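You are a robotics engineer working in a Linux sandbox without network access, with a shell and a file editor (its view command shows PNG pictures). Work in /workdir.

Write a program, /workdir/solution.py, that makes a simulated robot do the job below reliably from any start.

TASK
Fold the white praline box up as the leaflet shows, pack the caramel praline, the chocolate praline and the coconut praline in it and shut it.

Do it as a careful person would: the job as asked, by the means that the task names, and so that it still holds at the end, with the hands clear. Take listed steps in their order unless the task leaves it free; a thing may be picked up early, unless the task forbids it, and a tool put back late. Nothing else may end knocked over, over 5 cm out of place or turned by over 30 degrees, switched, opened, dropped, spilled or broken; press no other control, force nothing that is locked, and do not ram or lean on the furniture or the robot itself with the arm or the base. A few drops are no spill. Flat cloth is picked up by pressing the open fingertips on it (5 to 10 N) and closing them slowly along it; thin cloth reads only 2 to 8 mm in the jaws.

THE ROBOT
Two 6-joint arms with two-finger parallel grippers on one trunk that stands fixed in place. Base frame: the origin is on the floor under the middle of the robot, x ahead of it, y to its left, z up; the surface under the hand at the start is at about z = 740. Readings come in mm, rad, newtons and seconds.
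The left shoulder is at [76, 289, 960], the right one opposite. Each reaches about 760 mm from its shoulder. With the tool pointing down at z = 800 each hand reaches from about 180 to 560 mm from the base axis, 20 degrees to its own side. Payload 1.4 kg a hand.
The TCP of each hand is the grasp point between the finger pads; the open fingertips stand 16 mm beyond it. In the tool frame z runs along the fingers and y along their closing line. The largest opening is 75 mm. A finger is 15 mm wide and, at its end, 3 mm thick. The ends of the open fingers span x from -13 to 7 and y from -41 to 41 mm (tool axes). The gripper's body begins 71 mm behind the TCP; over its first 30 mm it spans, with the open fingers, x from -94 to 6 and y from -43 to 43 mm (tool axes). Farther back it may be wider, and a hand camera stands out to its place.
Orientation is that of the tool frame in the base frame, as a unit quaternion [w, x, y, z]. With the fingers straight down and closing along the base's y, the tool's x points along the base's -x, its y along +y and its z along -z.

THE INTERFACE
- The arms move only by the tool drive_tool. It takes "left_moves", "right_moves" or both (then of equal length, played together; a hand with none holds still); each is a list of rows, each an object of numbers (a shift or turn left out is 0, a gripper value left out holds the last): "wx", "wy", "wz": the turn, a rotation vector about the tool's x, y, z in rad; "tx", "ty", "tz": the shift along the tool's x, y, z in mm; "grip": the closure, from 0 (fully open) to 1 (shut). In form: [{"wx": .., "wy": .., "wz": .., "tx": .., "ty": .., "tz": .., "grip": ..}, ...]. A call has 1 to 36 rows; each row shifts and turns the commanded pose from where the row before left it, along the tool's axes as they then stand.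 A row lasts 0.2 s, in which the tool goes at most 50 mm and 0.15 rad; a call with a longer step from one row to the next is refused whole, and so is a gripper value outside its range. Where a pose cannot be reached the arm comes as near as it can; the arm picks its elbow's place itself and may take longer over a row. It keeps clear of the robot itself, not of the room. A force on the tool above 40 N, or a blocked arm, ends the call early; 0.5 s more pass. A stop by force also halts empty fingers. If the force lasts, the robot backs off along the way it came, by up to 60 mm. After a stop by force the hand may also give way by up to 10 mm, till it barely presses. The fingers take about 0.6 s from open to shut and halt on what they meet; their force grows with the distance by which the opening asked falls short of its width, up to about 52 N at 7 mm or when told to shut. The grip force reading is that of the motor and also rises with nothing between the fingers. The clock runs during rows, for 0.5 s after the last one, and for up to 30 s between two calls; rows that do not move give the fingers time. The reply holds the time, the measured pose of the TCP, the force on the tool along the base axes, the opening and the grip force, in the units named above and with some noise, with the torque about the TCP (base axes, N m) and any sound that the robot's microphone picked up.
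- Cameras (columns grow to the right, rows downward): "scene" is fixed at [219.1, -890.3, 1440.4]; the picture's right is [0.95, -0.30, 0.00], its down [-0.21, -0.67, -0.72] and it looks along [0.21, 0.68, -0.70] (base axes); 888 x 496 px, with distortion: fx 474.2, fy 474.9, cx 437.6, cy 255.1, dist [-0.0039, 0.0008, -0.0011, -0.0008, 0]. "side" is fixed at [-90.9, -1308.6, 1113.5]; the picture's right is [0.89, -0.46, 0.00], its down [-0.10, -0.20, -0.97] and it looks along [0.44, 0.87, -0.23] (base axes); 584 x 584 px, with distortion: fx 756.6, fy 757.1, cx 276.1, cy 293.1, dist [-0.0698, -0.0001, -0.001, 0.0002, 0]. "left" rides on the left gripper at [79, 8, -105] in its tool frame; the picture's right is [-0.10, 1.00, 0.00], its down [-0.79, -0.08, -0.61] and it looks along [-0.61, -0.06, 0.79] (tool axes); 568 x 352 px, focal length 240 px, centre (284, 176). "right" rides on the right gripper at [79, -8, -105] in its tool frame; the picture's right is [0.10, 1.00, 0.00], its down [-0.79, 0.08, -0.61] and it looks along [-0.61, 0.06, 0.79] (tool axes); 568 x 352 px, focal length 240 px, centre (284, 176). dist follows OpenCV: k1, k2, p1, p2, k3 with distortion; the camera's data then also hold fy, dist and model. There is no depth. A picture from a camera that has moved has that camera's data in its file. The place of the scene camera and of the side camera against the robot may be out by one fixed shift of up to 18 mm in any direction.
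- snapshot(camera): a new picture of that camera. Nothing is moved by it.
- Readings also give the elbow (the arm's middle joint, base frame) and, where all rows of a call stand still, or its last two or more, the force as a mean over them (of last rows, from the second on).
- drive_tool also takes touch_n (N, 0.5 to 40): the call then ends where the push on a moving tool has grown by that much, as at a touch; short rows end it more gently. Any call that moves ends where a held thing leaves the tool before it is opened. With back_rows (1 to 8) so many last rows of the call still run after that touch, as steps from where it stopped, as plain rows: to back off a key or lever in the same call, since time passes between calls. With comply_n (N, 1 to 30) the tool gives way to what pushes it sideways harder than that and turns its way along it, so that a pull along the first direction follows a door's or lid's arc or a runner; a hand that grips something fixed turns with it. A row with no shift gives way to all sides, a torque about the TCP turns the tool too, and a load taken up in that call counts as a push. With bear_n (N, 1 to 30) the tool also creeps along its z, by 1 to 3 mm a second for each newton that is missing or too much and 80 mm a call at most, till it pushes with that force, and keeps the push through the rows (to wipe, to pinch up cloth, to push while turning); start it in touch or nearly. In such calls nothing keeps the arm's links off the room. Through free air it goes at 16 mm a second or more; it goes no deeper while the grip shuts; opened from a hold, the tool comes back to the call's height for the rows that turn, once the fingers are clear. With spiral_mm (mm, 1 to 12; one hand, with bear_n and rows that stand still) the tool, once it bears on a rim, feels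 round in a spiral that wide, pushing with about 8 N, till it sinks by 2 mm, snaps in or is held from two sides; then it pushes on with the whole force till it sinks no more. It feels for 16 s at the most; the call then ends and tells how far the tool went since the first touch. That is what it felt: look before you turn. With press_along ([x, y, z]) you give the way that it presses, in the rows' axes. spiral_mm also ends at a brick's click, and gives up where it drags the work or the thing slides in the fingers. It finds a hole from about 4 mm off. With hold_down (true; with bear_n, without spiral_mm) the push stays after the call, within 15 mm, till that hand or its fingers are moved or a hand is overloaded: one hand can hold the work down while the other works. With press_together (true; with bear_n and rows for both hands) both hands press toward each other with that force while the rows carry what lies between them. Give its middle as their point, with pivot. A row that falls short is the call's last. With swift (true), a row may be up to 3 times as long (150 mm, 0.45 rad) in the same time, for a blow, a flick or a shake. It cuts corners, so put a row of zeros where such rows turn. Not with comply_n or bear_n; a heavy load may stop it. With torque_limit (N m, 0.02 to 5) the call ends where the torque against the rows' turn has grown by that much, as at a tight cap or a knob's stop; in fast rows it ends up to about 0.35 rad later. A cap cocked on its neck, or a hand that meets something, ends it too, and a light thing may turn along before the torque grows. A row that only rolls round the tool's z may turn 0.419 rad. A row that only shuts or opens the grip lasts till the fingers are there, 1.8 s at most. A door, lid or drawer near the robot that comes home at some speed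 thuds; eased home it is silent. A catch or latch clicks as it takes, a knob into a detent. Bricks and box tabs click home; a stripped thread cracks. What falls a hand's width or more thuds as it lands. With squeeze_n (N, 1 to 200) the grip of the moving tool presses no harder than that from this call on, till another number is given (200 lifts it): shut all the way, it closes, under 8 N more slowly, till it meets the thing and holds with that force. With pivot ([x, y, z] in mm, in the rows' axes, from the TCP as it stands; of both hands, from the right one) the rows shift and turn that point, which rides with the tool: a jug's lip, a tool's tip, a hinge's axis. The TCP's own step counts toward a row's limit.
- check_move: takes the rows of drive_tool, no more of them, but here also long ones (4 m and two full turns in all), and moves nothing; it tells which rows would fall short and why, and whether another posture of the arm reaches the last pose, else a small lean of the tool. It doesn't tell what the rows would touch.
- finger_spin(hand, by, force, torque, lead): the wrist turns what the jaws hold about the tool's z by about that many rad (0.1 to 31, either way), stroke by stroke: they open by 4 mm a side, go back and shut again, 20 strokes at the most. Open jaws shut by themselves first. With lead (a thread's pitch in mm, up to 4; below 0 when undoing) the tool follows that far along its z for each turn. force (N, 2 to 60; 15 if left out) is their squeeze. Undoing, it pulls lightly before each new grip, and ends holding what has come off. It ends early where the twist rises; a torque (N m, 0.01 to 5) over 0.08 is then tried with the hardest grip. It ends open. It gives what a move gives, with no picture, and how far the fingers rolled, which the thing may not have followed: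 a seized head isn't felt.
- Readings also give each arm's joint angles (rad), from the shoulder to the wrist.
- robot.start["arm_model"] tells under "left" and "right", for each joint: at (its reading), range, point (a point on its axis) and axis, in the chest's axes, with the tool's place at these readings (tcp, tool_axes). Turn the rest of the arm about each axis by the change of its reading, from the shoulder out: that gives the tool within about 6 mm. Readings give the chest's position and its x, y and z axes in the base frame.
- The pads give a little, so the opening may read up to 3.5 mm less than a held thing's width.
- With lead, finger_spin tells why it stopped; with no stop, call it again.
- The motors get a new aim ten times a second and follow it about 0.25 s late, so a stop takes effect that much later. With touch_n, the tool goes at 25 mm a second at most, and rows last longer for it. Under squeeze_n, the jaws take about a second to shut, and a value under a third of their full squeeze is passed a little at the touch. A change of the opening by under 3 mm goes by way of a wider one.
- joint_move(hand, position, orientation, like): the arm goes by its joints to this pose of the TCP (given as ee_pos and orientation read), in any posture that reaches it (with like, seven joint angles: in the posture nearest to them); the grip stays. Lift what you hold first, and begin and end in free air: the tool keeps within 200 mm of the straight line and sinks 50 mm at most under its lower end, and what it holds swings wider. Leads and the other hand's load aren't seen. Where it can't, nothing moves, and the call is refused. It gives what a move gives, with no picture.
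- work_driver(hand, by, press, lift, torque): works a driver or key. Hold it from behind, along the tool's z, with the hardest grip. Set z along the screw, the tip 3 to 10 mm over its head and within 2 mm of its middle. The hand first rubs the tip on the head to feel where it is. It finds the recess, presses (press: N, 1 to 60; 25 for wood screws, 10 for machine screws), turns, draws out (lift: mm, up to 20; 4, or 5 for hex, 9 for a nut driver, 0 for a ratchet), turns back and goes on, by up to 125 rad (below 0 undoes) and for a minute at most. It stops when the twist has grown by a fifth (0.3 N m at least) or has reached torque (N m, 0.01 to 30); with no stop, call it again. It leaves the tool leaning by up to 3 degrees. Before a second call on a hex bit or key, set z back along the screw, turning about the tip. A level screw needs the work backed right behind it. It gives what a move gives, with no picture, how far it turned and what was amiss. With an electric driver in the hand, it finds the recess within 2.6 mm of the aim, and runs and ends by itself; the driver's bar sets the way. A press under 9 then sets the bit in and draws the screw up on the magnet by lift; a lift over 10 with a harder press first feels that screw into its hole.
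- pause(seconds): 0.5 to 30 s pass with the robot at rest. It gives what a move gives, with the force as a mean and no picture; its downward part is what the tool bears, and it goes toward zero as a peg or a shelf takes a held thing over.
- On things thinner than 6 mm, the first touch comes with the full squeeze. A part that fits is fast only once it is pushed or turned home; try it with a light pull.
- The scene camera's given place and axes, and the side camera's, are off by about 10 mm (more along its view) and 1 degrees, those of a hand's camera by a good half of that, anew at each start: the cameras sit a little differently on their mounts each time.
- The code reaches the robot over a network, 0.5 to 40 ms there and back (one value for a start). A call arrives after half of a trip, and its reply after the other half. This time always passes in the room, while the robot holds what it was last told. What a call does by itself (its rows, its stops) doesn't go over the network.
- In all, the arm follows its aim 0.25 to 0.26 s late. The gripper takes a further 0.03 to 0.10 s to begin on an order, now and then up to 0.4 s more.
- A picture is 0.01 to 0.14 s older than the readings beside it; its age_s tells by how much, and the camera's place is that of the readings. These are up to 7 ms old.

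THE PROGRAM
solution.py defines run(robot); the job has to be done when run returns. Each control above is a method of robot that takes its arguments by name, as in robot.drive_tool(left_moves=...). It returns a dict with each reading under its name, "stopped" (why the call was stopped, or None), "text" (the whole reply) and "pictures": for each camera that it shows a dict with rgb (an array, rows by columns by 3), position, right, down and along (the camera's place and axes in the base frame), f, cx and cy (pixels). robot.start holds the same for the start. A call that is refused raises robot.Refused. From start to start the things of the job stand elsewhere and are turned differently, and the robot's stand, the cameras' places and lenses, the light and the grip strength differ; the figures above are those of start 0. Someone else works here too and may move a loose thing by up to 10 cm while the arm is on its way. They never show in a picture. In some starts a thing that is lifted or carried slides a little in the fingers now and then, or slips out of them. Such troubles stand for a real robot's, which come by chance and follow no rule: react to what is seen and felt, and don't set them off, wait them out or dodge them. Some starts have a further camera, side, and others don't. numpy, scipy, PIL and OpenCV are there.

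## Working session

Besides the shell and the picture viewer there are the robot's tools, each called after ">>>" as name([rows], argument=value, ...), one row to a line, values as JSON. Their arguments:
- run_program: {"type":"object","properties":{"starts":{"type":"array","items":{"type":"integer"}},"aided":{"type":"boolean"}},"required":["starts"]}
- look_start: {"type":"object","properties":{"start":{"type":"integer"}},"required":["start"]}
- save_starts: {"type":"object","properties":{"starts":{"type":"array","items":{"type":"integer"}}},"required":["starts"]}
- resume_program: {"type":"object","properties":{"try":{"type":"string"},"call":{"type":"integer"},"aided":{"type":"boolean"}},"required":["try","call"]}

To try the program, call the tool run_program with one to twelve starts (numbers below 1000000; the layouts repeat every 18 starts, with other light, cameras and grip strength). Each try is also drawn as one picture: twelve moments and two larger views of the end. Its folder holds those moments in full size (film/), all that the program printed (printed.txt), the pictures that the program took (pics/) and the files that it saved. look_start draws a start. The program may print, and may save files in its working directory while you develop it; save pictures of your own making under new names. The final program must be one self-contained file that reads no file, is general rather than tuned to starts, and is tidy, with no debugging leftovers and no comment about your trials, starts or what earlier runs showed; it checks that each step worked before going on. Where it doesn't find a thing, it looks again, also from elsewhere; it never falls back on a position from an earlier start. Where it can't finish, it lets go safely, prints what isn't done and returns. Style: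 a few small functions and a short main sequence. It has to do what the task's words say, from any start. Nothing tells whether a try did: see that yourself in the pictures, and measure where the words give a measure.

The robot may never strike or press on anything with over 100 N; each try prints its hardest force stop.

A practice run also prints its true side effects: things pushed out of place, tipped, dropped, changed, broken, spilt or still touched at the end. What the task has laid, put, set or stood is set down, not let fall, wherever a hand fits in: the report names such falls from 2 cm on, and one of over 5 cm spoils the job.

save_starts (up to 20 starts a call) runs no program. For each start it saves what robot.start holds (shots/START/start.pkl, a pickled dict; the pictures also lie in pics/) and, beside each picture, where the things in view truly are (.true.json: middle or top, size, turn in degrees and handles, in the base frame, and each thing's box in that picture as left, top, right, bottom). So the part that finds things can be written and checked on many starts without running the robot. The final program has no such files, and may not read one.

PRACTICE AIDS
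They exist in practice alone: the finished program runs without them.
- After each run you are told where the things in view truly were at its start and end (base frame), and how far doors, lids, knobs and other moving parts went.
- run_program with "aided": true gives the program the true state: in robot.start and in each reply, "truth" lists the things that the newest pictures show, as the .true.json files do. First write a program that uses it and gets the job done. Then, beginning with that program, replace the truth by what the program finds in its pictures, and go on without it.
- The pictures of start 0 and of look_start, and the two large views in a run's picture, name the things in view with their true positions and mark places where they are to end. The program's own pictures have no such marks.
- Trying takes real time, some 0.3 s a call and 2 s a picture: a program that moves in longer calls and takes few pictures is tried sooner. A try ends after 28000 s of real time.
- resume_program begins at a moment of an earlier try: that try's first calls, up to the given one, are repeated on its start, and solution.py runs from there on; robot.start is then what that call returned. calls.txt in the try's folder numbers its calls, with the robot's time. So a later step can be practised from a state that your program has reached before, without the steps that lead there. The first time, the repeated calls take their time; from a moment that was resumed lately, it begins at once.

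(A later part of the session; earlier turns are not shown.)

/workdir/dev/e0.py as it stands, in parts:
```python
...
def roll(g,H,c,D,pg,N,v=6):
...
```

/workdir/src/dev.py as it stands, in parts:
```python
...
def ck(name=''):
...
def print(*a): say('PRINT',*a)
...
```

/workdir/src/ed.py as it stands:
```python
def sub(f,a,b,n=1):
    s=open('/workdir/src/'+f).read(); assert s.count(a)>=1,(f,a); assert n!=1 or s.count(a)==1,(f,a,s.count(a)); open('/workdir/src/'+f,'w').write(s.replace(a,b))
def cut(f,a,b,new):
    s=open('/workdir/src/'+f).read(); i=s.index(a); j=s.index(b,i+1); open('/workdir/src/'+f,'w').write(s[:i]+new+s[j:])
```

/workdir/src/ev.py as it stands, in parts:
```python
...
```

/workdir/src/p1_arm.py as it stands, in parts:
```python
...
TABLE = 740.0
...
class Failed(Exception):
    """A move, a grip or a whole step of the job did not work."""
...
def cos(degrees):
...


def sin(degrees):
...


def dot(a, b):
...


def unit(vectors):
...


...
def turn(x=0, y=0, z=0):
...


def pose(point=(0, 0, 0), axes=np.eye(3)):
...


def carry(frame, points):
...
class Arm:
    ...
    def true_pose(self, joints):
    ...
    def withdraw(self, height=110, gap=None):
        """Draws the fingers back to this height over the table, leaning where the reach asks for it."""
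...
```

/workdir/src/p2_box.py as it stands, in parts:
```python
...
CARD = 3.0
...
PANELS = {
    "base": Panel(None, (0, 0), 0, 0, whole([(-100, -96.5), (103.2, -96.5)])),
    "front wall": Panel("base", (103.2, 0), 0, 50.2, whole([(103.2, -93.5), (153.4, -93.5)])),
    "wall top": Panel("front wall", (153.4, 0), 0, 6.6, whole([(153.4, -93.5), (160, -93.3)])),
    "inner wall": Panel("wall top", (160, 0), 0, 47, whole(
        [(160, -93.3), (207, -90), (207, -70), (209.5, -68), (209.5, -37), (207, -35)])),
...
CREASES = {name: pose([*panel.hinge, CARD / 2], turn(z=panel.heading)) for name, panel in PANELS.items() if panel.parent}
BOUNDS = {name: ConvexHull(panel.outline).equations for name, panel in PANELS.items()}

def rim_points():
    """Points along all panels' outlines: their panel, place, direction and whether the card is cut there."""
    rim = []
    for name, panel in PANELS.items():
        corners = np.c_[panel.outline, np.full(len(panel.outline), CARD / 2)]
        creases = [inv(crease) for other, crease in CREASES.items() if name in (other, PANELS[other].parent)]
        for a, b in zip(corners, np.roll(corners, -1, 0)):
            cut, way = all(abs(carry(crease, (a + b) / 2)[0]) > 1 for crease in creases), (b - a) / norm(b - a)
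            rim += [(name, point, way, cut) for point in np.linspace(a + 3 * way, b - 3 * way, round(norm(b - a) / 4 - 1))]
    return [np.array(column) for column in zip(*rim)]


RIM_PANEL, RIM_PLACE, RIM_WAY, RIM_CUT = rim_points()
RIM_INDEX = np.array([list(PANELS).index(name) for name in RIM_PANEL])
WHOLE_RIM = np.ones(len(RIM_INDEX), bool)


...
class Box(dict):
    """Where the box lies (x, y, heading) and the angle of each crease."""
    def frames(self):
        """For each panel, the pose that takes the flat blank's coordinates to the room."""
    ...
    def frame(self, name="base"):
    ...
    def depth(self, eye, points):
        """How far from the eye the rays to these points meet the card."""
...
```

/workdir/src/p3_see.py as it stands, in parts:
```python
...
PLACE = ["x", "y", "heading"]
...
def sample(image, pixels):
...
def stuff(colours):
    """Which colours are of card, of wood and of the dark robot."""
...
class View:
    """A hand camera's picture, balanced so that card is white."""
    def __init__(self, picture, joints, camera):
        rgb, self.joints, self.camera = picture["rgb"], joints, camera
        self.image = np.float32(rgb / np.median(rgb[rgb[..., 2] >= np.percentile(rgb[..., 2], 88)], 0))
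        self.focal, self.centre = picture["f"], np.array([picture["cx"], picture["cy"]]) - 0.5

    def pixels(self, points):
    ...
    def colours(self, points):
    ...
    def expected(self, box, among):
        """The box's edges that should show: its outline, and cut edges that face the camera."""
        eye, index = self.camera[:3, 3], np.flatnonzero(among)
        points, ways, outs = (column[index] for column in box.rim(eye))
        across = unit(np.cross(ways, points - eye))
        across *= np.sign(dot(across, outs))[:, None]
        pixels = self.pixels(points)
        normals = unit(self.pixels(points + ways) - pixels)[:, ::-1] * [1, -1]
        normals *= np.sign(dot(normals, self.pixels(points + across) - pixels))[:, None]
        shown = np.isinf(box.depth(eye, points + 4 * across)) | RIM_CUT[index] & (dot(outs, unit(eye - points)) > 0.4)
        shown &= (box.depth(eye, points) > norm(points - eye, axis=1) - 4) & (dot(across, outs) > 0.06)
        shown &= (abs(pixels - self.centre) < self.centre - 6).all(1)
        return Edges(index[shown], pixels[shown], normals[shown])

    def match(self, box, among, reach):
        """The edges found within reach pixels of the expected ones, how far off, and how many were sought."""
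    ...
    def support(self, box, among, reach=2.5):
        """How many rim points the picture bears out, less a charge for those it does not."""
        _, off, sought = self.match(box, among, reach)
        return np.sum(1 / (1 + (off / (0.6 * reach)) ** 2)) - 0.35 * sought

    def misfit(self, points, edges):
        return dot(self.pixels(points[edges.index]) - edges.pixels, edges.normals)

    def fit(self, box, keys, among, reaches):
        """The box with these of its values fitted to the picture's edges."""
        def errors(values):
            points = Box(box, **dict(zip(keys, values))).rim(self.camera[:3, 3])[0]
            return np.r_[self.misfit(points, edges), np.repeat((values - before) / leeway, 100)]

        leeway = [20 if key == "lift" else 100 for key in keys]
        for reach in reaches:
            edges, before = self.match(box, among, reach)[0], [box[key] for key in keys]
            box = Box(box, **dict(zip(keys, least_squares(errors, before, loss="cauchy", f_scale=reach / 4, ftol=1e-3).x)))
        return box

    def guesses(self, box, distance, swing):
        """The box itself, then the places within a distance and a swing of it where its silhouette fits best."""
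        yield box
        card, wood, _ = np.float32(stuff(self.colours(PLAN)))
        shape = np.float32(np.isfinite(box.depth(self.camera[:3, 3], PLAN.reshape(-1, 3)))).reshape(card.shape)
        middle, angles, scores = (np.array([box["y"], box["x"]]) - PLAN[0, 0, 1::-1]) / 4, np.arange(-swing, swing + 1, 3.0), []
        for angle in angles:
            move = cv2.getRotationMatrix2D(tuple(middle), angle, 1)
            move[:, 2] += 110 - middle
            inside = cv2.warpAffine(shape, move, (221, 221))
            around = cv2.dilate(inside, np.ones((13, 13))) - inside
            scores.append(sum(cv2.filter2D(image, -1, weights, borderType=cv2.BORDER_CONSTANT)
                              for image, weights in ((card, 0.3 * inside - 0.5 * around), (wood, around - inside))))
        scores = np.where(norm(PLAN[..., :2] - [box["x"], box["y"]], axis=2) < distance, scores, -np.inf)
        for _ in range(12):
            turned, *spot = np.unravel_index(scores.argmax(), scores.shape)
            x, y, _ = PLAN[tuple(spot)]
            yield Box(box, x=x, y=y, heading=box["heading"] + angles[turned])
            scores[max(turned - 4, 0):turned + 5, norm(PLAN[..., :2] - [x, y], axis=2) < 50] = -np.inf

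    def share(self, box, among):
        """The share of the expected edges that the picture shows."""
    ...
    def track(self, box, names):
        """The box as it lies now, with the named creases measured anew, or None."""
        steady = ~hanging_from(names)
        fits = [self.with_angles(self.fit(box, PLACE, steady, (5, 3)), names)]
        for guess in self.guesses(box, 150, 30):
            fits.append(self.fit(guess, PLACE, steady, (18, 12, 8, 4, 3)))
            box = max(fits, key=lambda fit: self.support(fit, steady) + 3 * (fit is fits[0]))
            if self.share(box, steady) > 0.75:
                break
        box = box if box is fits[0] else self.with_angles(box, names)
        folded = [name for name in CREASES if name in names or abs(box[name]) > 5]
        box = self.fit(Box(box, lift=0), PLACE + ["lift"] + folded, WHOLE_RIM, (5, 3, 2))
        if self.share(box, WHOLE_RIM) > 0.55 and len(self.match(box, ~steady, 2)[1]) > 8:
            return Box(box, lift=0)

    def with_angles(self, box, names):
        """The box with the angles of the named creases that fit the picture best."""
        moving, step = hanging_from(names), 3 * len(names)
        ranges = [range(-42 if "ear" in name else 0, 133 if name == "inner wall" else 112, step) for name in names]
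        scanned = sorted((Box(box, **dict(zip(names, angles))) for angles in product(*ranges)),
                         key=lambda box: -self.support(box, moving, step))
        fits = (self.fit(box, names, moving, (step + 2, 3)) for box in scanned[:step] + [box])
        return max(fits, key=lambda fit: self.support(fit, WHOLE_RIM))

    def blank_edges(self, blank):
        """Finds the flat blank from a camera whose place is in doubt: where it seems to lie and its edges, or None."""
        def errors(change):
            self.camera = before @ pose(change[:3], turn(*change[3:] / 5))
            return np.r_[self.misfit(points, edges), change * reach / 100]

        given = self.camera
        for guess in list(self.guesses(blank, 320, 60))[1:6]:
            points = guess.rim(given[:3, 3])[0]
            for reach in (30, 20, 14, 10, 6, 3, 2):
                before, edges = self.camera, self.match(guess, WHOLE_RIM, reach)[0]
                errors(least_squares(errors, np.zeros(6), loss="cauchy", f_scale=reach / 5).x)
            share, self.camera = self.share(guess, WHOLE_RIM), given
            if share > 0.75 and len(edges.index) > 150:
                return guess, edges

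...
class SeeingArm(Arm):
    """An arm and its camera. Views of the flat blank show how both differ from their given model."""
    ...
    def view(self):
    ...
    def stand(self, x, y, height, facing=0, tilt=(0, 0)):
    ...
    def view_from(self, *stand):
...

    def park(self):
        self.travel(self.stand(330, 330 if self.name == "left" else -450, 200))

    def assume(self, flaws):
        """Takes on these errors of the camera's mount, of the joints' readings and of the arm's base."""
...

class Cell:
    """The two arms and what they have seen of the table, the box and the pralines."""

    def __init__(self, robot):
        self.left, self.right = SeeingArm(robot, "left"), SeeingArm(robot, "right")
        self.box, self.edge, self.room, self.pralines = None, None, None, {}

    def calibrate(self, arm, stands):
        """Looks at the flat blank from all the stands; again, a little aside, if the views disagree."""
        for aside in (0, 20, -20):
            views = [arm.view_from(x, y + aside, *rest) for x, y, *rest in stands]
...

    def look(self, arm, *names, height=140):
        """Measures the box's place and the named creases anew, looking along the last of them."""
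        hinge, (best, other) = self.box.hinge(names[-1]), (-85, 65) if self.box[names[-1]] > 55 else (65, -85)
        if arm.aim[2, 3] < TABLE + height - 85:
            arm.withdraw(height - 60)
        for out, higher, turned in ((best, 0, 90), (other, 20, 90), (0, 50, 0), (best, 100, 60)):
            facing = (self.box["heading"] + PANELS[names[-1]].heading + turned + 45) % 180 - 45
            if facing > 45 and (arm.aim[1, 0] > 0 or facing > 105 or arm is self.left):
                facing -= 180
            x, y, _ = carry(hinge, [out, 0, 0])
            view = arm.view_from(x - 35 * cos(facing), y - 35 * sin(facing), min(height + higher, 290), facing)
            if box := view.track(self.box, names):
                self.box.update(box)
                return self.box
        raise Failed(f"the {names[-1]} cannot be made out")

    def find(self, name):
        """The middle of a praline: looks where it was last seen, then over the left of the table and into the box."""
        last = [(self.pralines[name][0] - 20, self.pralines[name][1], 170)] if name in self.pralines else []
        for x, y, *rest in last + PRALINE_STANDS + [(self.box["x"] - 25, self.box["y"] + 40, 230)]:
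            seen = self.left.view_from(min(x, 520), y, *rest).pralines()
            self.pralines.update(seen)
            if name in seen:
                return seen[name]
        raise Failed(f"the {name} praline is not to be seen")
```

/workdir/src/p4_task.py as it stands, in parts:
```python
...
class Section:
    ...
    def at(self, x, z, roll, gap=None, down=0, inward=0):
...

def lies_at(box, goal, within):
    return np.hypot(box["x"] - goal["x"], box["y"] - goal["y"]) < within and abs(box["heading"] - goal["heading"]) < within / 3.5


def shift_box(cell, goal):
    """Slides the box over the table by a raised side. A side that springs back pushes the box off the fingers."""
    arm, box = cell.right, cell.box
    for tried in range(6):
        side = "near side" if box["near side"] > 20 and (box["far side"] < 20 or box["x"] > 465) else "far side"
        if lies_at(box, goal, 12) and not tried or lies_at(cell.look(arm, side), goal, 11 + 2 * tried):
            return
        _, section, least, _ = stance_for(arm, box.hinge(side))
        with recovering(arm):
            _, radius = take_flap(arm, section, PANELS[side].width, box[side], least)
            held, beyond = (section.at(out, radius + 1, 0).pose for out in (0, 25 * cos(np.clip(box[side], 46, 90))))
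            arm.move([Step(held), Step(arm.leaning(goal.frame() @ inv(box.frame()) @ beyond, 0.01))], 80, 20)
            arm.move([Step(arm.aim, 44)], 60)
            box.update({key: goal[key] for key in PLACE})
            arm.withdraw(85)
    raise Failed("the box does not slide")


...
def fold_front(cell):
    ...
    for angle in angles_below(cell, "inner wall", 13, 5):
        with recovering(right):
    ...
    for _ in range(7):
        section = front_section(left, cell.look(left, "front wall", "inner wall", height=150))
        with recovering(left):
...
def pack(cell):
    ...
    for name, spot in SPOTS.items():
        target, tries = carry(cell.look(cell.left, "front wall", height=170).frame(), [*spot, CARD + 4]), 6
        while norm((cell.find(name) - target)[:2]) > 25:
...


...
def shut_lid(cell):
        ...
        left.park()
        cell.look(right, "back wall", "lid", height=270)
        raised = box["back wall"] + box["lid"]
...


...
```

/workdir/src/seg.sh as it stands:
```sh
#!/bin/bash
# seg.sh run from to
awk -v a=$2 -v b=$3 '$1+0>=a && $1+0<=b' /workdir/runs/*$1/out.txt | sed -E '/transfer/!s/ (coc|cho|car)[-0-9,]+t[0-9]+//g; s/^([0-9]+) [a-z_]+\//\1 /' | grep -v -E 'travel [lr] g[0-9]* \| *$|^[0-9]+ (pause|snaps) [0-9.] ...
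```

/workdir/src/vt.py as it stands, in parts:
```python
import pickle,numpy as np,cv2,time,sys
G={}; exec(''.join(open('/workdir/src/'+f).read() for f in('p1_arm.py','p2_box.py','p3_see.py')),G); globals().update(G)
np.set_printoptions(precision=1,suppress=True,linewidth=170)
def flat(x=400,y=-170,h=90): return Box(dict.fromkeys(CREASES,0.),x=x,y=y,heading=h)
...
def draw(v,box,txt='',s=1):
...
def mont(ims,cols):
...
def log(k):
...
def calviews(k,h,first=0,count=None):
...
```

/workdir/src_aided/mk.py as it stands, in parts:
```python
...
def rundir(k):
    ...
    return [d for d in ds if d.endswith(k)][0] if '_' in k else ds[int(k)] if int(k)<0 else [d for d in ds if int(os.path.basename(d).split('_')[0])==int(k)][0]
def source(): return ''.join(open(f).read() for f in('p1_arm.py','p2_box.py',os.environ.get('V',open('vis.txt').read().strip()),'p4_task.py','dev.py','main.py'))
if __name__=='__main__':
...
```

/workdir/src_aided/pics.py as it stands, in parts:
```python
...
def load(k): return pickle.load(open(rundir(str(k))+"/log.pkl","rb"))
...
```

View /workdir/view/a.png

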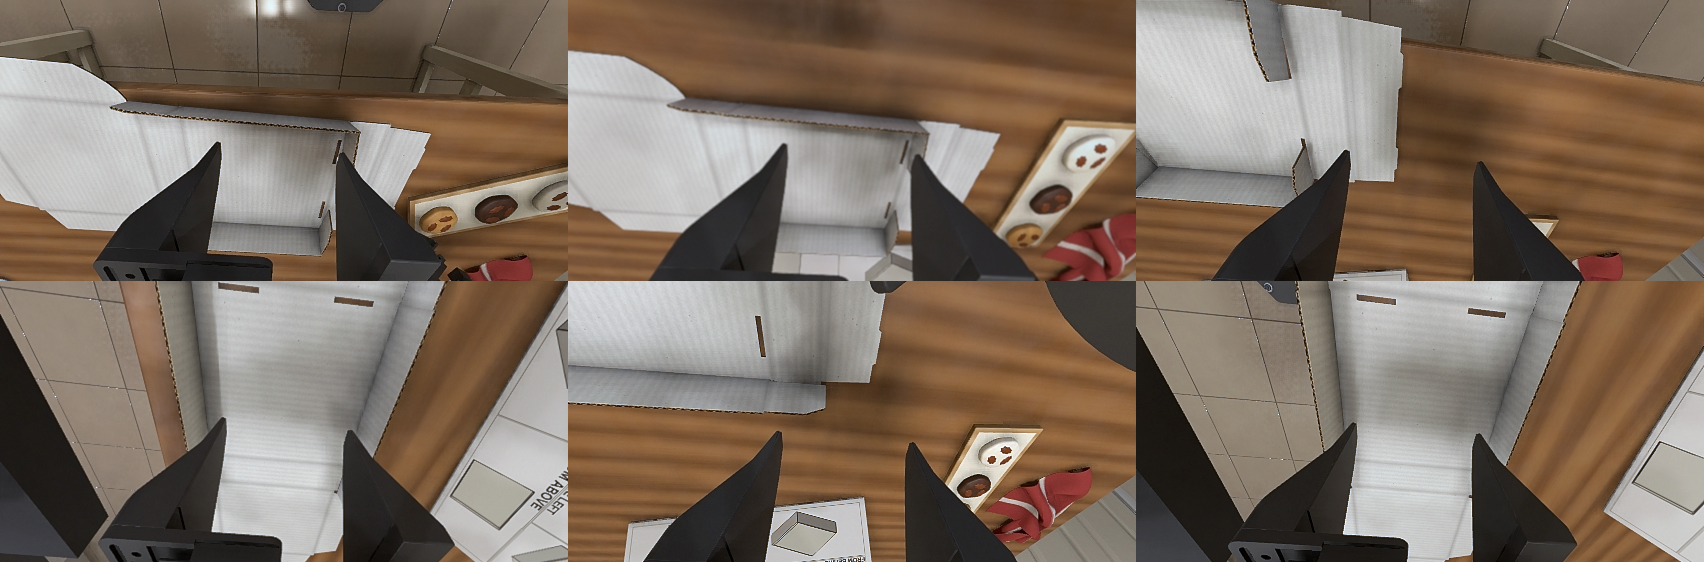

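```bash
cd /workdir/src; cat > t3.py <<'E'
from vt import *
X,Y=np.meshgrid(np.arange(70,125,.25),np.arange(-100,100,.25),indexing='ij'); ims=[]
for k in('068_start0','068_start2','068_start4','068_start6'):
    L=log(k); CK=pickle.load(open(rundir(k)+'/ck.pkl','rb')); S=pickle.loads(CK[31]); b=Box(S['box'])
    a,V,_=calviews(k,'right'); a.assume(S['arms']['right']['flaws'])
    for i,v in enumerate(V):
        v.camera=a.true_pose(v.joints)@a.mount
        P=carry(b.frame(),np.stack([X,Y,0*X+3],-1)); c=v.colours(P); m=(c[...,2]<0.58)
        if stuff(c)[0][:,40:-40].mean()<.9: continue
        n,lab,st,cen=cv2.connectedComponentsWithStats(np.uint8(m)); o=[]
        for s in st[1:]:
            if 1200<s[4]<4500 and s[2]>100: o.append([70+s[1]/4,70+(s[1]+s[3])/4,s[4]/s[2]/4,-100+s[0]/4,-100+(s[0]+s[2])/4])
        print(k,i,carry(inv(b.frame()),v.camera[:3,3]),np.array(o).ravel())
E
python3 t3.py; ./seg.sh 068_start0 96 146
```

```text
068_start0 0 [-96.8 236.1 393. ] [ 93.5  98.8   4.4 -72.  -34.8  93.5  99.    4.7  33.8  71.2]
068_start0 2 [-204.9   35.   414.3] [ 93.8  99.8   4.3 -71.  -34.8  94.   99.8   4.1  35.2  71.5]
068_start0 3 [ 68.7 165.  386.3] [ 94.   99.2   4.5 -70.8 -33.8  94.   99.    4.3  34.5  71.8]
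068_start0 5 [ 76.2 259.7 257.2] [ 93.8  98.5   4.4 -72.8 -35.8  93.8  98.5   4.4  33.5  70.5]
068_start0 8 [-90.2 -24.1 255.9] [ 93.8 100.8   5.3 -71.8 -34.   94.   99.8   4.6  34.2  71.2 100.  106.2   4.1 -12.5  16.8]
068_start2 0 [-66.6  45.  383.3] [ 93.8  98.2   3.8 -70.  -34.5  93.8  97.8   3.3  36.2  71.5]
068_start2 2 [-167.5 -156.   405. ] []
068_start4 0 [-200.7  205.   383.6] [ 95.2 100.2   4.  -70.  -33.5  95.  100.    3.9  35.   72. ]
068_start4 1 [-57.  123.7 344.2] [ 92.2  98.    4.6 -72.  -35.   93.2  99.    4.6  34.5  71. ]
068_start4 7 [-53.  180.4 244.4] [ 93.2  99.    4.4 -71.2 -34.8  94.   99.2   4.3  34.2  70.8]
068_start4 8 [-259.8  -42.5  250.1] [ 94.2  99.8   4.  -71.2 -34.2  94.2  99.8   3.8  35.2  71.8]
068_start6 0 [-122.4  143.8  391.3] [ 95.  100.2   4.4 -71.8 -35.   95.2  99.5   3.6  34.5  71. ]
068_start6 5 [ 49.9 187.3 250.3] [ 93.8  98.8   4.6 -71.5 -34.8  93.8  98.8   4.4  34.8  71.5]
068_start6 8 [ -92.2 -116.2  260.2] [ 93.8  99.2   4.5 -71.5 -34.5  94.8  99.    3.5  35.   71. ]
97 approach r e -1,1,0 F -1,0,2 g70 | 
98 prise r e -1,-2,-1 F 0,2,22 g53 | 409,-227 h87
99 shut r e -1,-4,-3 F -1,1,21 g46/15 | 410,-227
100 prise r e -4,11,-16 F 1,-1,10 g0/0 | 416,-228
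101 prise r e -1,0,3 F 0,9,0 g64 | 412,-228
103 travel r e 1,0,2 F 0,1,-1 g75 | 
105 LOOK FS2(0) at 3,3,0 sh0.92 0s
107 approach r e 0,0,0 F 0,2,2 g70 | 
108 prise r e -1,-1,-1 F 0,5,21 g53 | 415,-227
109 shut r e 0,-4,-3 F -1,7,23 g45/12 | 
110 prise r e -3,10,-15 F 0,2,12 g0/12 | 420,-229
111 prise r e 1,1,2 F -1,12,0 g64 | 414,-228
113 travel r e 3,1,2 F -1,7,0 g75 | 
115 LOOK FS1(0) at 2,4,0 sh0.91 0s
117 approach r e 3,0,-1 F 1,-6,1 g70 | 
118 prise r e -2,-2,-2 F -1,8,22 g53 | 416,-228 NS41
119 shut r e -2,-5,-2 F 0,0,21 g46/15 | 417,-228
120 prise r e -3,11,-16 F 0,2,11 g0/5 | 422,-230 FS3
121 prise r e 0,0,1 F -1,11,0 g63 | 417,-230 h88
123 travel r e 2,0,2 F 0,1,0 g75 | 
125 LOOK FS5(3) at 2,3,0 sh0.98 0s
127 approach r e 4,3,-1 F 0,5,2 g69 | 
128 prise r e -2,0,-2 F 1,-1,23 g52 | FS4
129 shut r e -1,-2,-3 F 0,1,22 g47/14 | 
130 prise r e 0,3,-1 F -3,6,22 g46/14 | FS48
131 prise r e -1,-1,0 F -1,12,0 g63 | 418,-230 FS20
133 travel r e 2,0,2 F -1,1,0 g75 | 
135 LOOK FS21(20) at 3,3,0 sh0.98 0s
137 approach r e 2,2,-1 F 0,0,2 g65 | 
138 prise r e -2,-2,-2 F 1,0,22 g49 | 420,-229 h87
139 shut r e -3,-3,-2 F 1,-1,21 g46/14 | 421,-229
140 prise r e 0,3,-1 F -2,6,19 g42/14 | FS67
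141 prise r e 1,0,2 F 0,10,1 g60 | 421,-228 FS33
143 travel r e 3,2,-1 F -1,6,0 g75 | 
145 LOOK FS33(33) at 2,3,0 sh0.97 0s
```

```bash
cd /workdir/src; cp -r ../src ../src_068; cat > e1.py <<'E'
from ed import *
cut('p2_box.py','def rim_points','RIM_INDEX =','''def rim_points():
    """Points along the panels' outlines and the slots: their panel, place, direction and kind of edge."""
    lines = [("base", np.array([x, y - half, CARD / 2]), np.array([x, y + half, CARD / 2]), "slot")
             for x, half in ((94.2, 18.5), (98.7, -18.5)) for y in (-53, 53)]
    for name, panel in PANELS.items():
        corners = np.c_[panel.outline, np.full(len(panel.outline), CARD / 2)]
        creases = [inv(crease) for other, crease in CREASES.items() if name in (other, PANELS[other].parent)]
        lines += [(name, a, b, "cut" if all(abs(carry(crease, (a + b) / 2)[0]) > 1 for crease in creases) else "crease")
                  for a, b in zip(corners, np.roll(corners, -1, 0))]
    rim = [(name, point, unit(b - a), kind) for name, a, b, kind in lines
           for point in np.linspace(a + 3 * unit(b - a), b - 3 * unit(b - a), round(norm(b - a) / 4 - 1))]
    return [np.array(column) for column in zip(*rim)]


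RIM_PANEL, RIM_PLACE, RIM_WAY, RIM_KIND = rim_points()
''')
sub('p3_see.py','''        """The box's edges that should show: its outline, and cut edges that face the camera."""''','''        """The box's edges that should show: its outline, its slots, and cut edges that face the camera."""''')
sub('p3_see.py','''        shown = np.isinf(box.depth(eye, points + 4 * across)) | RIM_CUT[index] & (dot(outs, unit(eye - points)) > 0.4)
''','''        shown = np.isinf(box.depth(eye, points + 4 * across)) | (RIM_KIND[index] == "slot")
        shown |= (RIM_KIND[index] == "cut") & (dot(outs, unit(eye - points)) > 0.4)
''')
cut('p3_see.py','    def fit(self','    def guesses','''    def fit(self, box, keys, among, reaches):
        """The box with these of its values fitted to the picture's edges. Angles only change a little."""
        def errors(change):
            points = Box(box, **dict(zip(keys, before + change))).rim(self.camera[:3, 3])[0]
            return np.r_[self.misfit(points, edges), np.repeat(change / 100, 100)]

        first = np.array([box[key] for key in keys])
        leeway = np.array([200 if key in PLACE else 4 if key == "lift" else 8 for key in keys])
        for reach in reaches:
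            edges, before = self.match(box, among, reach)[0], np.array([box[key] for key in keys])
            change = least_squares(errors, 0 * before, bounds=first - before + [-leeway - 0.1, leeway + 0.1],
                                   loss="cauchy", f_scale=reach / 4, ftol=1e-3, x_scale=reach).x
            box = Box(box, **dict(zip(keys, np.clip(before + change, first - leeway, first + leeway))))
        return box

''')
cut('p3_see.py','    def look(self','    def find','''    def look(self, arm, *names):
        """Measures the box's place and the named creases anew. A surprise counts once a second view bears it out."""
        if arm.aim[2, 3] < TABLE + 70:
            arm.withdraw(85)
        beliefs = [self.box]
        for aside in ASIDE:
            if box := arm.view_over(*viewpoint(beliefs[-1], names[-1], aside)).track(beliefs[-1], names):
                if any(lies_at(box, other, 30) and all(abs(box[name] - other[name]) < 14 for name in names) for other in beliefs):
                    self.box.update(box)
                    return self.box
                beliefs.append(box)
        raise Failed(f"the {names[-1]} cannot be made out")

''')
sub('p3_see.py','''

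class Cell:''','''ASIDE = [(0, 0, 0), (-15, 15, 20), (15, -15, 40), (0, 0, 70), (-20, -20, -30), (20, 20, 60)]


def viewpoint(box, name, aside):
    """Where the camera sees a crease's angle well, and which way it faces there."""
    panel = PANELS[name]
    out = 150 * sin(panel.heading) * (box[name] < 55)
    *place, facing = next(point for kind, point in {
        "side": (30, out, 330, 0), "wing": (-165, out, 330, -180), "front ear": (40, 0, 330, 0), "back ear": (-40, 0, 330, -180),
        "wall": (185, 115, 330, -90), "tuck flap": (-400, 115, 330, -90), "lid": (-110, 170, 400, -90)}.items() if kind in name)
    return carry(box.frame(), np.add(place, aside)), box["heading"] + facing


def lies_at(box, goal, within):
    return np.hypot(box["x"] - goal["x"], box["y"] - goal["y"]) < within and abs(box["heading"] - goal["heading"]) < within / 3.5


class Cell:''')
cut('p4_task.py','def lies_at','def shift_box','')
sub('p3_see.py','''    def park(self):''','''    def view_over(self, camera, facing):
        return self.view_from(camera[0] + 79 * cos(facing), camera[1] + 79 * sin(facing), min(camera[2] - TABLE - 121, 295), facing)

    def park(self):''')
sub('p3_see.py','''        box = self.fit(Box(box, lift=0), PLACE + ["lift"] + folded, WHOLE_RIM, (5, 3, 2))
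        if self.share(box, WHOLE_RIM) > 0.55 and len(self.match(box, ~steady, 2)[1]) > 8:
            return Box(box, lift=0)
''','''        fit = self.fit(Box(box, lift=0), PLACE + ["lift"] + folded, WHOLE_RIM, (5, 3, 2))
        if self.share(fit, WHOLE_RIM) > 0.55 and len(self.match(fit, ~steady, 2)[1]) > 8:
            return Box(box, **{key: fit[key] for key in (*PLACE, *names)})
''')
sub('p4_task.py',', height=150))','))'); sub('p4_task.py',', height=170)',')'); sub('p4_task.py',', height=270)',')')
E
python3 e1.py; cat > syn.py <<'E'
# synthetic pictures of the box
from vt import *
_e=at('068_start4',176); _v=view(_e); FM=cv2.morphologyEx(np.uint8(stuff(_v.image)[2]),cv2.MORPH_OPEN,np.ones((2,2)))>0; FM[:140]=0; FM[290:]=1
_w=view(at('068_start0',258)); FM|=(cv2.morphologyEx(np.uint8(stuff(_w.image)[2]),cv2.MORPH_OPEN,np.ones((3,3)))>0)&(np.arange(352)[:,None]>250)
class R: start=log('068_start4')[0]['r']
ARM={h:SeeingArm(R,h) for h in('left','right')}
def render(box,cam,rng,edge=0):
    u,v=np.meshgrid(np.arange(568)-283.5,np.arange(352)-175.5); rays=np.stack([u/240,v/240,np.ones_like(u)],-1).reshape(-1,3)@cam[:3,:3].T; eye=cam[:3,3]
    t=(TABLE-eye[2])/np.minimum(rays[:,2],-1e-3); P=eye+t[:,None]*rays; col=np.array([150,100,55.])*(1+.15*np.sin(P[:,0]/4+np.sin(P[:,1]/60)))[:,None]
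    col[P[:,0]<edge]=[125,110,92]
    for name,F in box.frames().items():
        o=carry(inv(F),eye); d=np.float32(rays@F[:3,:3]); N=np.float32(np.vstack([np.c_[BOUNDS[name][:,:2],0*BOUNDS[name][:,0],BOUNDS[name][:,2]],[0,0,1,-3],[0,0,-1,0]]))
        den=d@N[:,:3].T+1e-9; tt=-np.float32(N[:,:3]@o+N[:,3])/den; tin=np.where(den<0,tt,-1e9); k=tin.argmax(1); tin=tin.max(1); tout=np.where(den>0,tt,1e9).min(1); hit=(tin<tout)&(tin<t)&(tin>0)
        n=N[:,:3]@F[:3,:3].T; C=(165+45*n[:,2:]+12*n[:,:1])*np.ones(3); cr=[inv(c) for o2,c in CREASES.items() if name in(o2,PANELS[o2].parent)]
        for j in range(len(N)-2):
            if not any(abs(abs(c[0,:3]@N[j,:3])-1)<1e-3 and abs(carry(c,-N[j,:3]*N[j,3])[0])<1 for c in cr): C[j]=[110,85,55]
        t[hit]=tin[hit]; col[hit]=C[k[hit]]
    im=col.reshape(352,568,3); im[FM]=[45,45,48]; im=cv2.GaussianBlur(im,None,rng.uniform(.6,1.2))+rng.normal(0,2,im.shape)
    return dict(rgb=np.uint8(np.clip(im,0,255)),f=240,cx=284,cy=176)
def B(**k):
    S={'NS':'near side','FS':'far side','NF':'near front ear','FF':'far front ear','NB':'near back ear','FB':'far back ear','FW':'front wall','WT':'wall top','IW':'inner wall','BW':'back wall','LID':'lid','NW':'near wing','FG':'far wing','TF':'tuck flap'}
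    return {S[a]:b for a,b in k.items()}
s2=dict(NS=78,FS=80); s3=dict(s2,NF=87,FF=87,NB=86,FB=85); s4=dict(s3,NS=90,FS=90,NF=90,FF=90,FW=90,WT=90,IW=90); s5=dict(s4,NW=93,FG=93); s6=dict(s5,TF=55)
CASES=[({},dict(NS=0),[0,8,20,33]),(dict(NS=43),dict(FS=0),[0,20,45,80]),(dict(FS=80),dict(NS=78),[30,50,66,78]),(s2,dict(FF=87),[-10,0,45,87]),(dict(s2,FF=87,FB=85),dict(NF=87),[0,30,60,87]),(dict(s2,FF=87),dict(FB=87),[0,30,60,87]),
 (dict(s3),dict(NB=87),[-15,0,60,87]),(s3,dict(IW=20),[0,8,16,30]),(s3,dict(FW=48,IW=22),[(0,0),(0,20),(49,22),(25,30)]),(s4,dict(FW=90),[90]),(s4,dict(FG=30),[0,20,33,78]),(dict(s4,FG=93),dict(NW=78),[30,78,86,97]),(s5,dict(TF=30),[0,20,40,56]),(s6,dict(BW=26,LID=5),[(0,0),(26,5),(45,40),(88,84),(90,90)])]
if __name__=='__main__':
    rng=np.random.default_rng(int(sys.argv[1])); ims=[]
    for st,exp,trues in [CASES[int(k)] for k in sys.argv[2:]] or CASES:
        prior=Box(flat(400,-130 if 'FW' in {**st,**exp} else -200),**B(**{**st,**exp})); names=list(B(**exp)); out=[]
        for tr in trues:
            true=Box(prior,**dict(zip(names,np.atleast_1d(tr)))); true.update({k:true[k]+rng.normal()*s for k,s in zip(PLACE,(6,6,2))}); true.update({k:true[k]+rng.normal()*1.5 for k in B(**st) if k not in names})
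            a=ARM['left' if names[0]=='front wall' and len(names)>1 else 'right']; V=[]
            def vf(*s):
                cam=a.stand(*s)@a.mount; V.append(View(render(true,cam,rng,rng.choice([150,290])),None,cam@pose(rng.normal(0,1,3),turn(*rng.normal(0,.2,3))))); return V[-1]
            a.view_from=vf; c=Cell.__new__(Cell); c.box=Box(prior); t=time.time()
            try: b=c.look(a,*names); out.append(f"{tr}:{np.array([b[n] for n in names]).round().astype(int)}{np.array([b[k]-true[k] for k in PLACE]).round().astype(int)}v{len(V)} {time.time()-t:.0f}s")
            except Failed: out.append(f"{tr}:FAIL")
        ims.append(draw(V[-1],c.box,str(exp),.7)[:205]); print(exp,*out,sep='  ')
    mont(ims,4)
E
OMP_NUM_THREADS=1 python3 syn.py 0
```

```text
{'NS': 0}  0:[-2][0 0 0]v1 1s  8:[6][ 0 -1  0]v1 1s  20:[20][1 3 0]v2 2s  33:[33][0 0 0]v2 2s
{'FS': 0}  0:[-1][0 0 0]v1 3s  20:[19][1 1 0]v2 6s  45:[45][-2  0  0]v2 6s  80:[81][4 4 0]v2 4s
{'NS': 78}  30:[-30][-2  4 -1]v3 5s  50:[50][2 0 0]v2 6s  66:[66][ 1 -2  0]v1 3s  78:[78][ 1 -1  0]v1 3s
{'FF': 87}  -10:[-10][2 2 0]v2 2s  0:[-1][-1  1  0]v2 2s  45:[46][ 2 -1  0]v2 4s  87:[88][ 3 -2  0]v1 1s
{'NF': 87}  0:[0][ 0 -1  0]v2 2s  30:[31][ 3 -1  0]v2 4s  60:[61][-1  1  0]v2 4s  87:[88][-1  3  0]v1 1s
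{'FB': 87}  0:[0][ 0 -1  0]v2 2s  30:[30][ 2 -3  0]v2 2s  60:[60][-1 -3  1]v2 2s  87:[87][-2  1  0]v1 1s
{'NB': 87}  -15:[-15][1 1 0]v2 2s  0:[0][1 2 0]v2 2s  60:[61][ 3 -1  0]v2 2s  87:[87][-3  0  0]v1 1s
{'IW': 20}  0:[1][-1  0  0]v2 2s  8:[8][1 2 0]v1 1s  16:[16][3 1 0]v1 1s  30:[30][-2  2  0]v1 1s
{'FW': 48, 'IW': 22}  (0, 0):[ 2 -3][-1 -2  0]v2 5s  (0, 20):[ 3 16][-3 -2  0]v2 5s  (49, 22):[ 45 176][-1  2  0]v3 9s  (25, 30):[27 27][-2 -1  0]v2 7s
{'FW': 90}  90:[90][-4  4  0]v1 1s
{'FG': 30}  0:[1][-3 -1  1]v2 2s  20:[20][-2  1  0]v1 1s  33:[33][ 0 -5  0]v1 1s  78:[78][-2 -1  0]v2 2s
{'NW': 78}  30:[30][1 1 0]v2 2s  78:[78][1 0 0]v1 1s  86:[86][0 2 0]v1 1s  97:[103][2 3 0]v2 2s
{'TF': 30}  0:[1][-3  3  0]v2 2s  20:[22][ 1 -3  0]v1 1s  40:[42][-2 -2  0]v1 1s  56:[57][-1  0  0]v2 2s
{'BW': 26, 'LID': 5}  (0, 0):[ 1 -1][ 0 -1  0]v2 5s  (26, 5):[24  7][-1  0  0]v1 3s  (45, 40):[41 44][1 1 0]v2 8s  (88, 84):[82 90][-2  2  0]v2 5s  (90, 90):[ 79 100][-2  6  0]v2 9s
```

View /workdir/view/a.png

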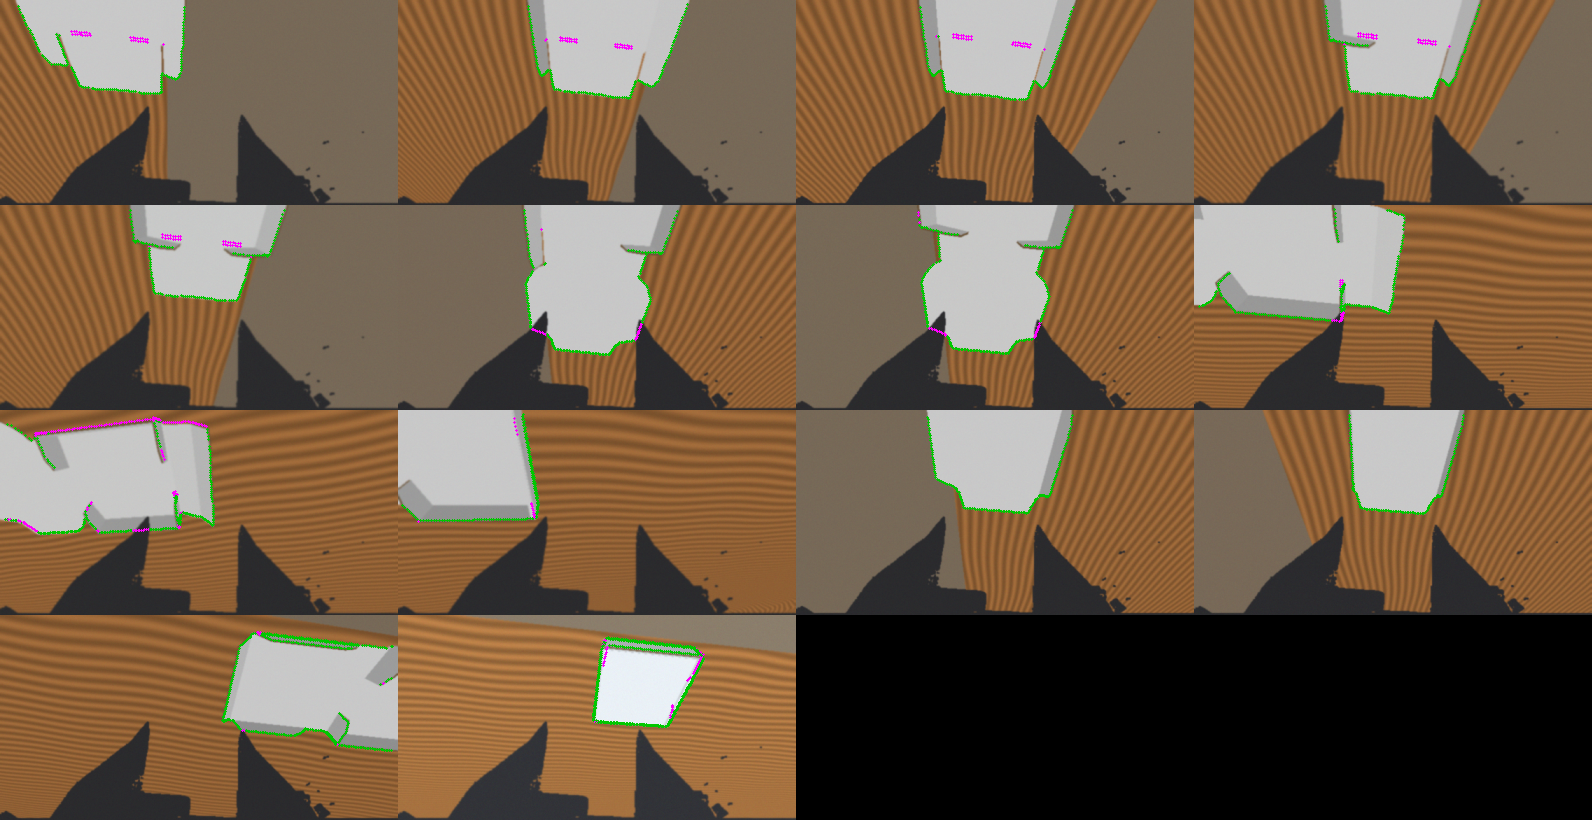

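```bash
cd /workdir/src; cat > e1.py <<'E'
from ed import *
sub('syn.py','''        t[hit]=tin[hit]; col[hit]=C[k[hit]]
''','''        t[hit]=tin[hit]; col[hit]=C[k[hit]]
        if name=='base': q=o+tin[:,None]*d; col[hit&(abs(q[:,0]-96.45)<2.25)&(abs(abs(q[:,1])-53)<18.5)]=[100,75,50]
''')
sub('p3_see.py','''        self.focal, self.centre''','''        self.wood = cv2.erode(np.float32(stuff(self.image)[1]), np.ones((7, 7)))
        self.focal, self.centre''')
cut('p3_see.py','''        """How many rim points the picture''','    def misfit','''        """How many rim points the picture bears out, less a charge for those it does not and those on bare table."""
        _, off, sought = self.match(box, among, reach)
        astray = sample(self.wood, self.pixels(box.rim(self.camera[:3, 3])[0][None, among])).sum()
        return np.sum(1 / (1 + (off / (0.6 * reach)) ** 2)) - 0.35 * sought - astray

''')
cut('p3_see.py','        fits = (self.fit(box, names, moving','    def blank_edges','''        fits = (self.fit(box, names, moving, (step + 2, 3)) for box in scanned[:step + 1])
        return max(fits, key=lambda fit: self.support(fit, WHOLE_RIM))

''')
sub('p3_see.py','''(Box(box, **dict(zip(names, angles))) for angles in product(*ranges)),
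                         key=lambda box: -self.support(box, moving, step))''','''(Box(box, **dict(zip(names, angles))) for angles in product(*ranges)),
                         key=lambda box: -self.support(box, moving, step))''')
E
python3 e1.py; export OMP_NUM_THREADS=1; python3 syn.py 1 1 2 8 11 13 & python3 syn.py 0 2 8 11 13 > /tmp/s0; wait; cat /tmp/s0; python3 ev.py 068
```

```text
{'FS': 0}  0:[-1][2 0 0]v1 1s  20:[20][-1 -2  0]v2 2s  45:[46][2 2 0]v2 2s  80:[81][5 0 0]v2 2s
{'NS': 78}  30:[30][1 2 0]v2 2s  50:[50][ 1 -1  0]v2 2s  66:[67][0 2 0]v1 1s  78:[78][-1  1  0]v1 1s
{'FW': 48, 'IW': 22}  (0, 0):[-1  1][3 2 0]v2 5s  (0, 20):[3 9][-2 -2  0]v2 7s  (49, 22):[51 18][1 1 0]v1 4s  (25, 30):[27 27][-5  0  0]v2 7s
{'NW': 78}  30:[31][-1  2  0]v2 2s  78:[78][0 3 0]v1 1s  86:[86][1 0 0]v1 1s  97:[97][0 1 0]v3 3s
{'BW': 26, 'LID': 5}  (0, 0):[-1  1][0 0 0]v2 6s  (26, 5):[27  4][-2 -2  0]v1 3s  (45, 40):[44 41][-1  2  0]v2 6s  (88, 84):[83 88][3 1 0]v2 6s  (90, 90):[99 80][ 2 -1  0]v2 8s
{'NS': 78}  30:[31][-2  2  0]v2 2s  50:[50][ 3 -2  0]v2 2s  66:[67][-1  0  0]v1 1s  78:[78][0 1 0]v1 1s
{'FW': 48, 'IW': 22}  (0, 0):[ 2 -2][0 1 0]v2 7s  (0, 20):[-3 22][-3 -2  0]v2 6s  (49, 22):[50 20][-1  0  0]v1 3s  (25, 30):[26 27][-1  1  0]v2 5s
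{'NW': 78}  30:[31][-1  0  0]v2 2s  78:[78][1 2 0]v1 1s  86:[103][-7  1  0]v2 2s  97:[97][0 3 0]v3 4s
{'BW': 26, 'LID': 5}  (0, 0):[ 1 -1][0 1 0]v2 6s  (26, 5):[26  5][ 0 -1  0]v1 5s  (45, 40):[45 39][0 1 0]v2 6s  (88, 84):[85 87][-1  1  0]v3 13s  (90, 90):[100  79][-3 -1  0]v2 6s
068_start0 place [ 1.5  3.1 -0.1] sd [1.2 1.  0.3] max [2.9 2.2 0.6] ang rms 40.8 34:NS-6(0) 95:FS5(0) 105:FS6(0) 189:NS-35(78) 258:NF-0(87) 268:NF1(87) 278:NF1(87) 288:NF-0(87)
068_start2 place [5.4 3.4 0. ] sd [1.3 1.3 0.3] max [2.9 3.  0.9] ang rms 34.4 178:NS103(78) 250:NF-1(87) 260:NF1(87) 270:NF1(87) 280:NF1(87)
068_start4 place [ 1.1 -4.5 -1. ] sd [2.1 3.2 0.4] max [ 6.  17.1  0.9] ang rms 21.0 34:NS-7(0) 159:NS-28(77) 226:NF7(88) 236:NFNone(88) 239:NB-6(-0) 258:IW5(0) 261:FS74(80)
068_start6 place [ 4.3 -5.5 -0.8] sd [2.2 1.  0.4] max [7.  2.8 0.8] ang rms 23.8 34:NS-9(0) 105:FS5(0) 169:NS-34(79) 248:NF-30(-1) 258:NF-19(-1) 268:NFNone(-1) 278:NF-12(-1)
```

```bash
cd /workdir/src; cat > e1.py <<'E'
from ed import *
sub('p3_see.py','-42 if "ear" in name else 0','-42 if name.endswith(" ear") else 0')
sub('p3_see.py','''    panel = PANELS[name]
    out = 150 * sin(panel.heading) * (box[name] < 55)
''','''    out = sin(PANELS[name].heading) * (150 if box[name] < 55 else -80 if "wing" in name else -20)
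''')
E
python3 e1.py; export OMP_NUM_THREADS=1; python3 syn.py 1 2 11 11 & python3 syn.py 0 2 11 11 > /tmp/s0; wait; cat /tmp/s0; python3 ev.py 068;  H=0.7 python3 vt.py 2 1.4 068_start0:258:t 068_start0:258:f 068_start6:34:f 068_start6:248:t
```

```text
{'NS': 78}  30:[31][-1  1  0]v2 2s  50:[51][0 0 0]v2 2s  66:[67][2 2 0]v1 1s  78:[79][-3  0  0]v1 1s
{'NW': 78}  30:[29][ 3 -3  0]v2 2s  78:[78][ 1 -1  0]v1 1s  86:[86][-1 -3  0]v1 1s  97:[97][-1  0  0]v2 2s
{'NW': 78}  30:[30][ 0 -2  0]v2 2s  78:[78][ 0 -1  0]v1 1s  86:[86][ 2 -2 -1]v1 1s  97:[97][-2  5  0]v2 2s
{'NS': 78}  30:[31][-2  2  0]v2 2s  50:[50][ 3 -2  0]v2 2s  66:[66][-1  0  0]v1 1s  78:[79][0 1 0]v1 1s
{'NW': 78}  30:[31][1 2 0]v2 2s  78:[78][ 2 -1  0]v1 1s  86:[86][3 2 0]v1 1s  97:[94][0 2 0]v2 2s
{'NW': 78}  30:[30][0 1 0]v2 2s  78:[79][-4 -1  0]v1 1s  86:[86][-1  1  0]v1 1s  97:[97][-3 -1  0]v2 2s
068_start0 place [ 1.5  3.1 -0.1] sd [1.2 1.  0.3] max [2.9 2.2 0.6] ang rms 34.1 95:FS5(0) 105:FS6(0) 258:NF-0(87) 268:NF1(87) 278:NF1(87) 288:NF-0(87)
068_start2 place [5.4 3.4 0. ] sd [1.3 1.3 0.3] max [2.9 3.  0.9] ang rms 34.4 178:NS103(78) 250:NF-1(87) 260:NF1(87) 270:NF1(87) 280:NF1(87)
068_start4 place [ 1.1 -4.5 -1. ] sd [2.1 3.2 0.4] max [ 6.  17.1  0.9] ang rms 12.9 226:NF7(88) 236:NFNone(88) 239:NB-6(-0) 258:IW5(0) 261:FS74(80)
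068_start6 place [ 4.3 -5.5 -0.8] sd [2.2 1.  0.4] max [7.  2.8 0.8] ang rms 7.3 34:NS4(0) 105:FS5(0) 248:NF-30(-1) 258:NF-19(-1) 268:NFNone(-1) 278:NF-12(-1)
```

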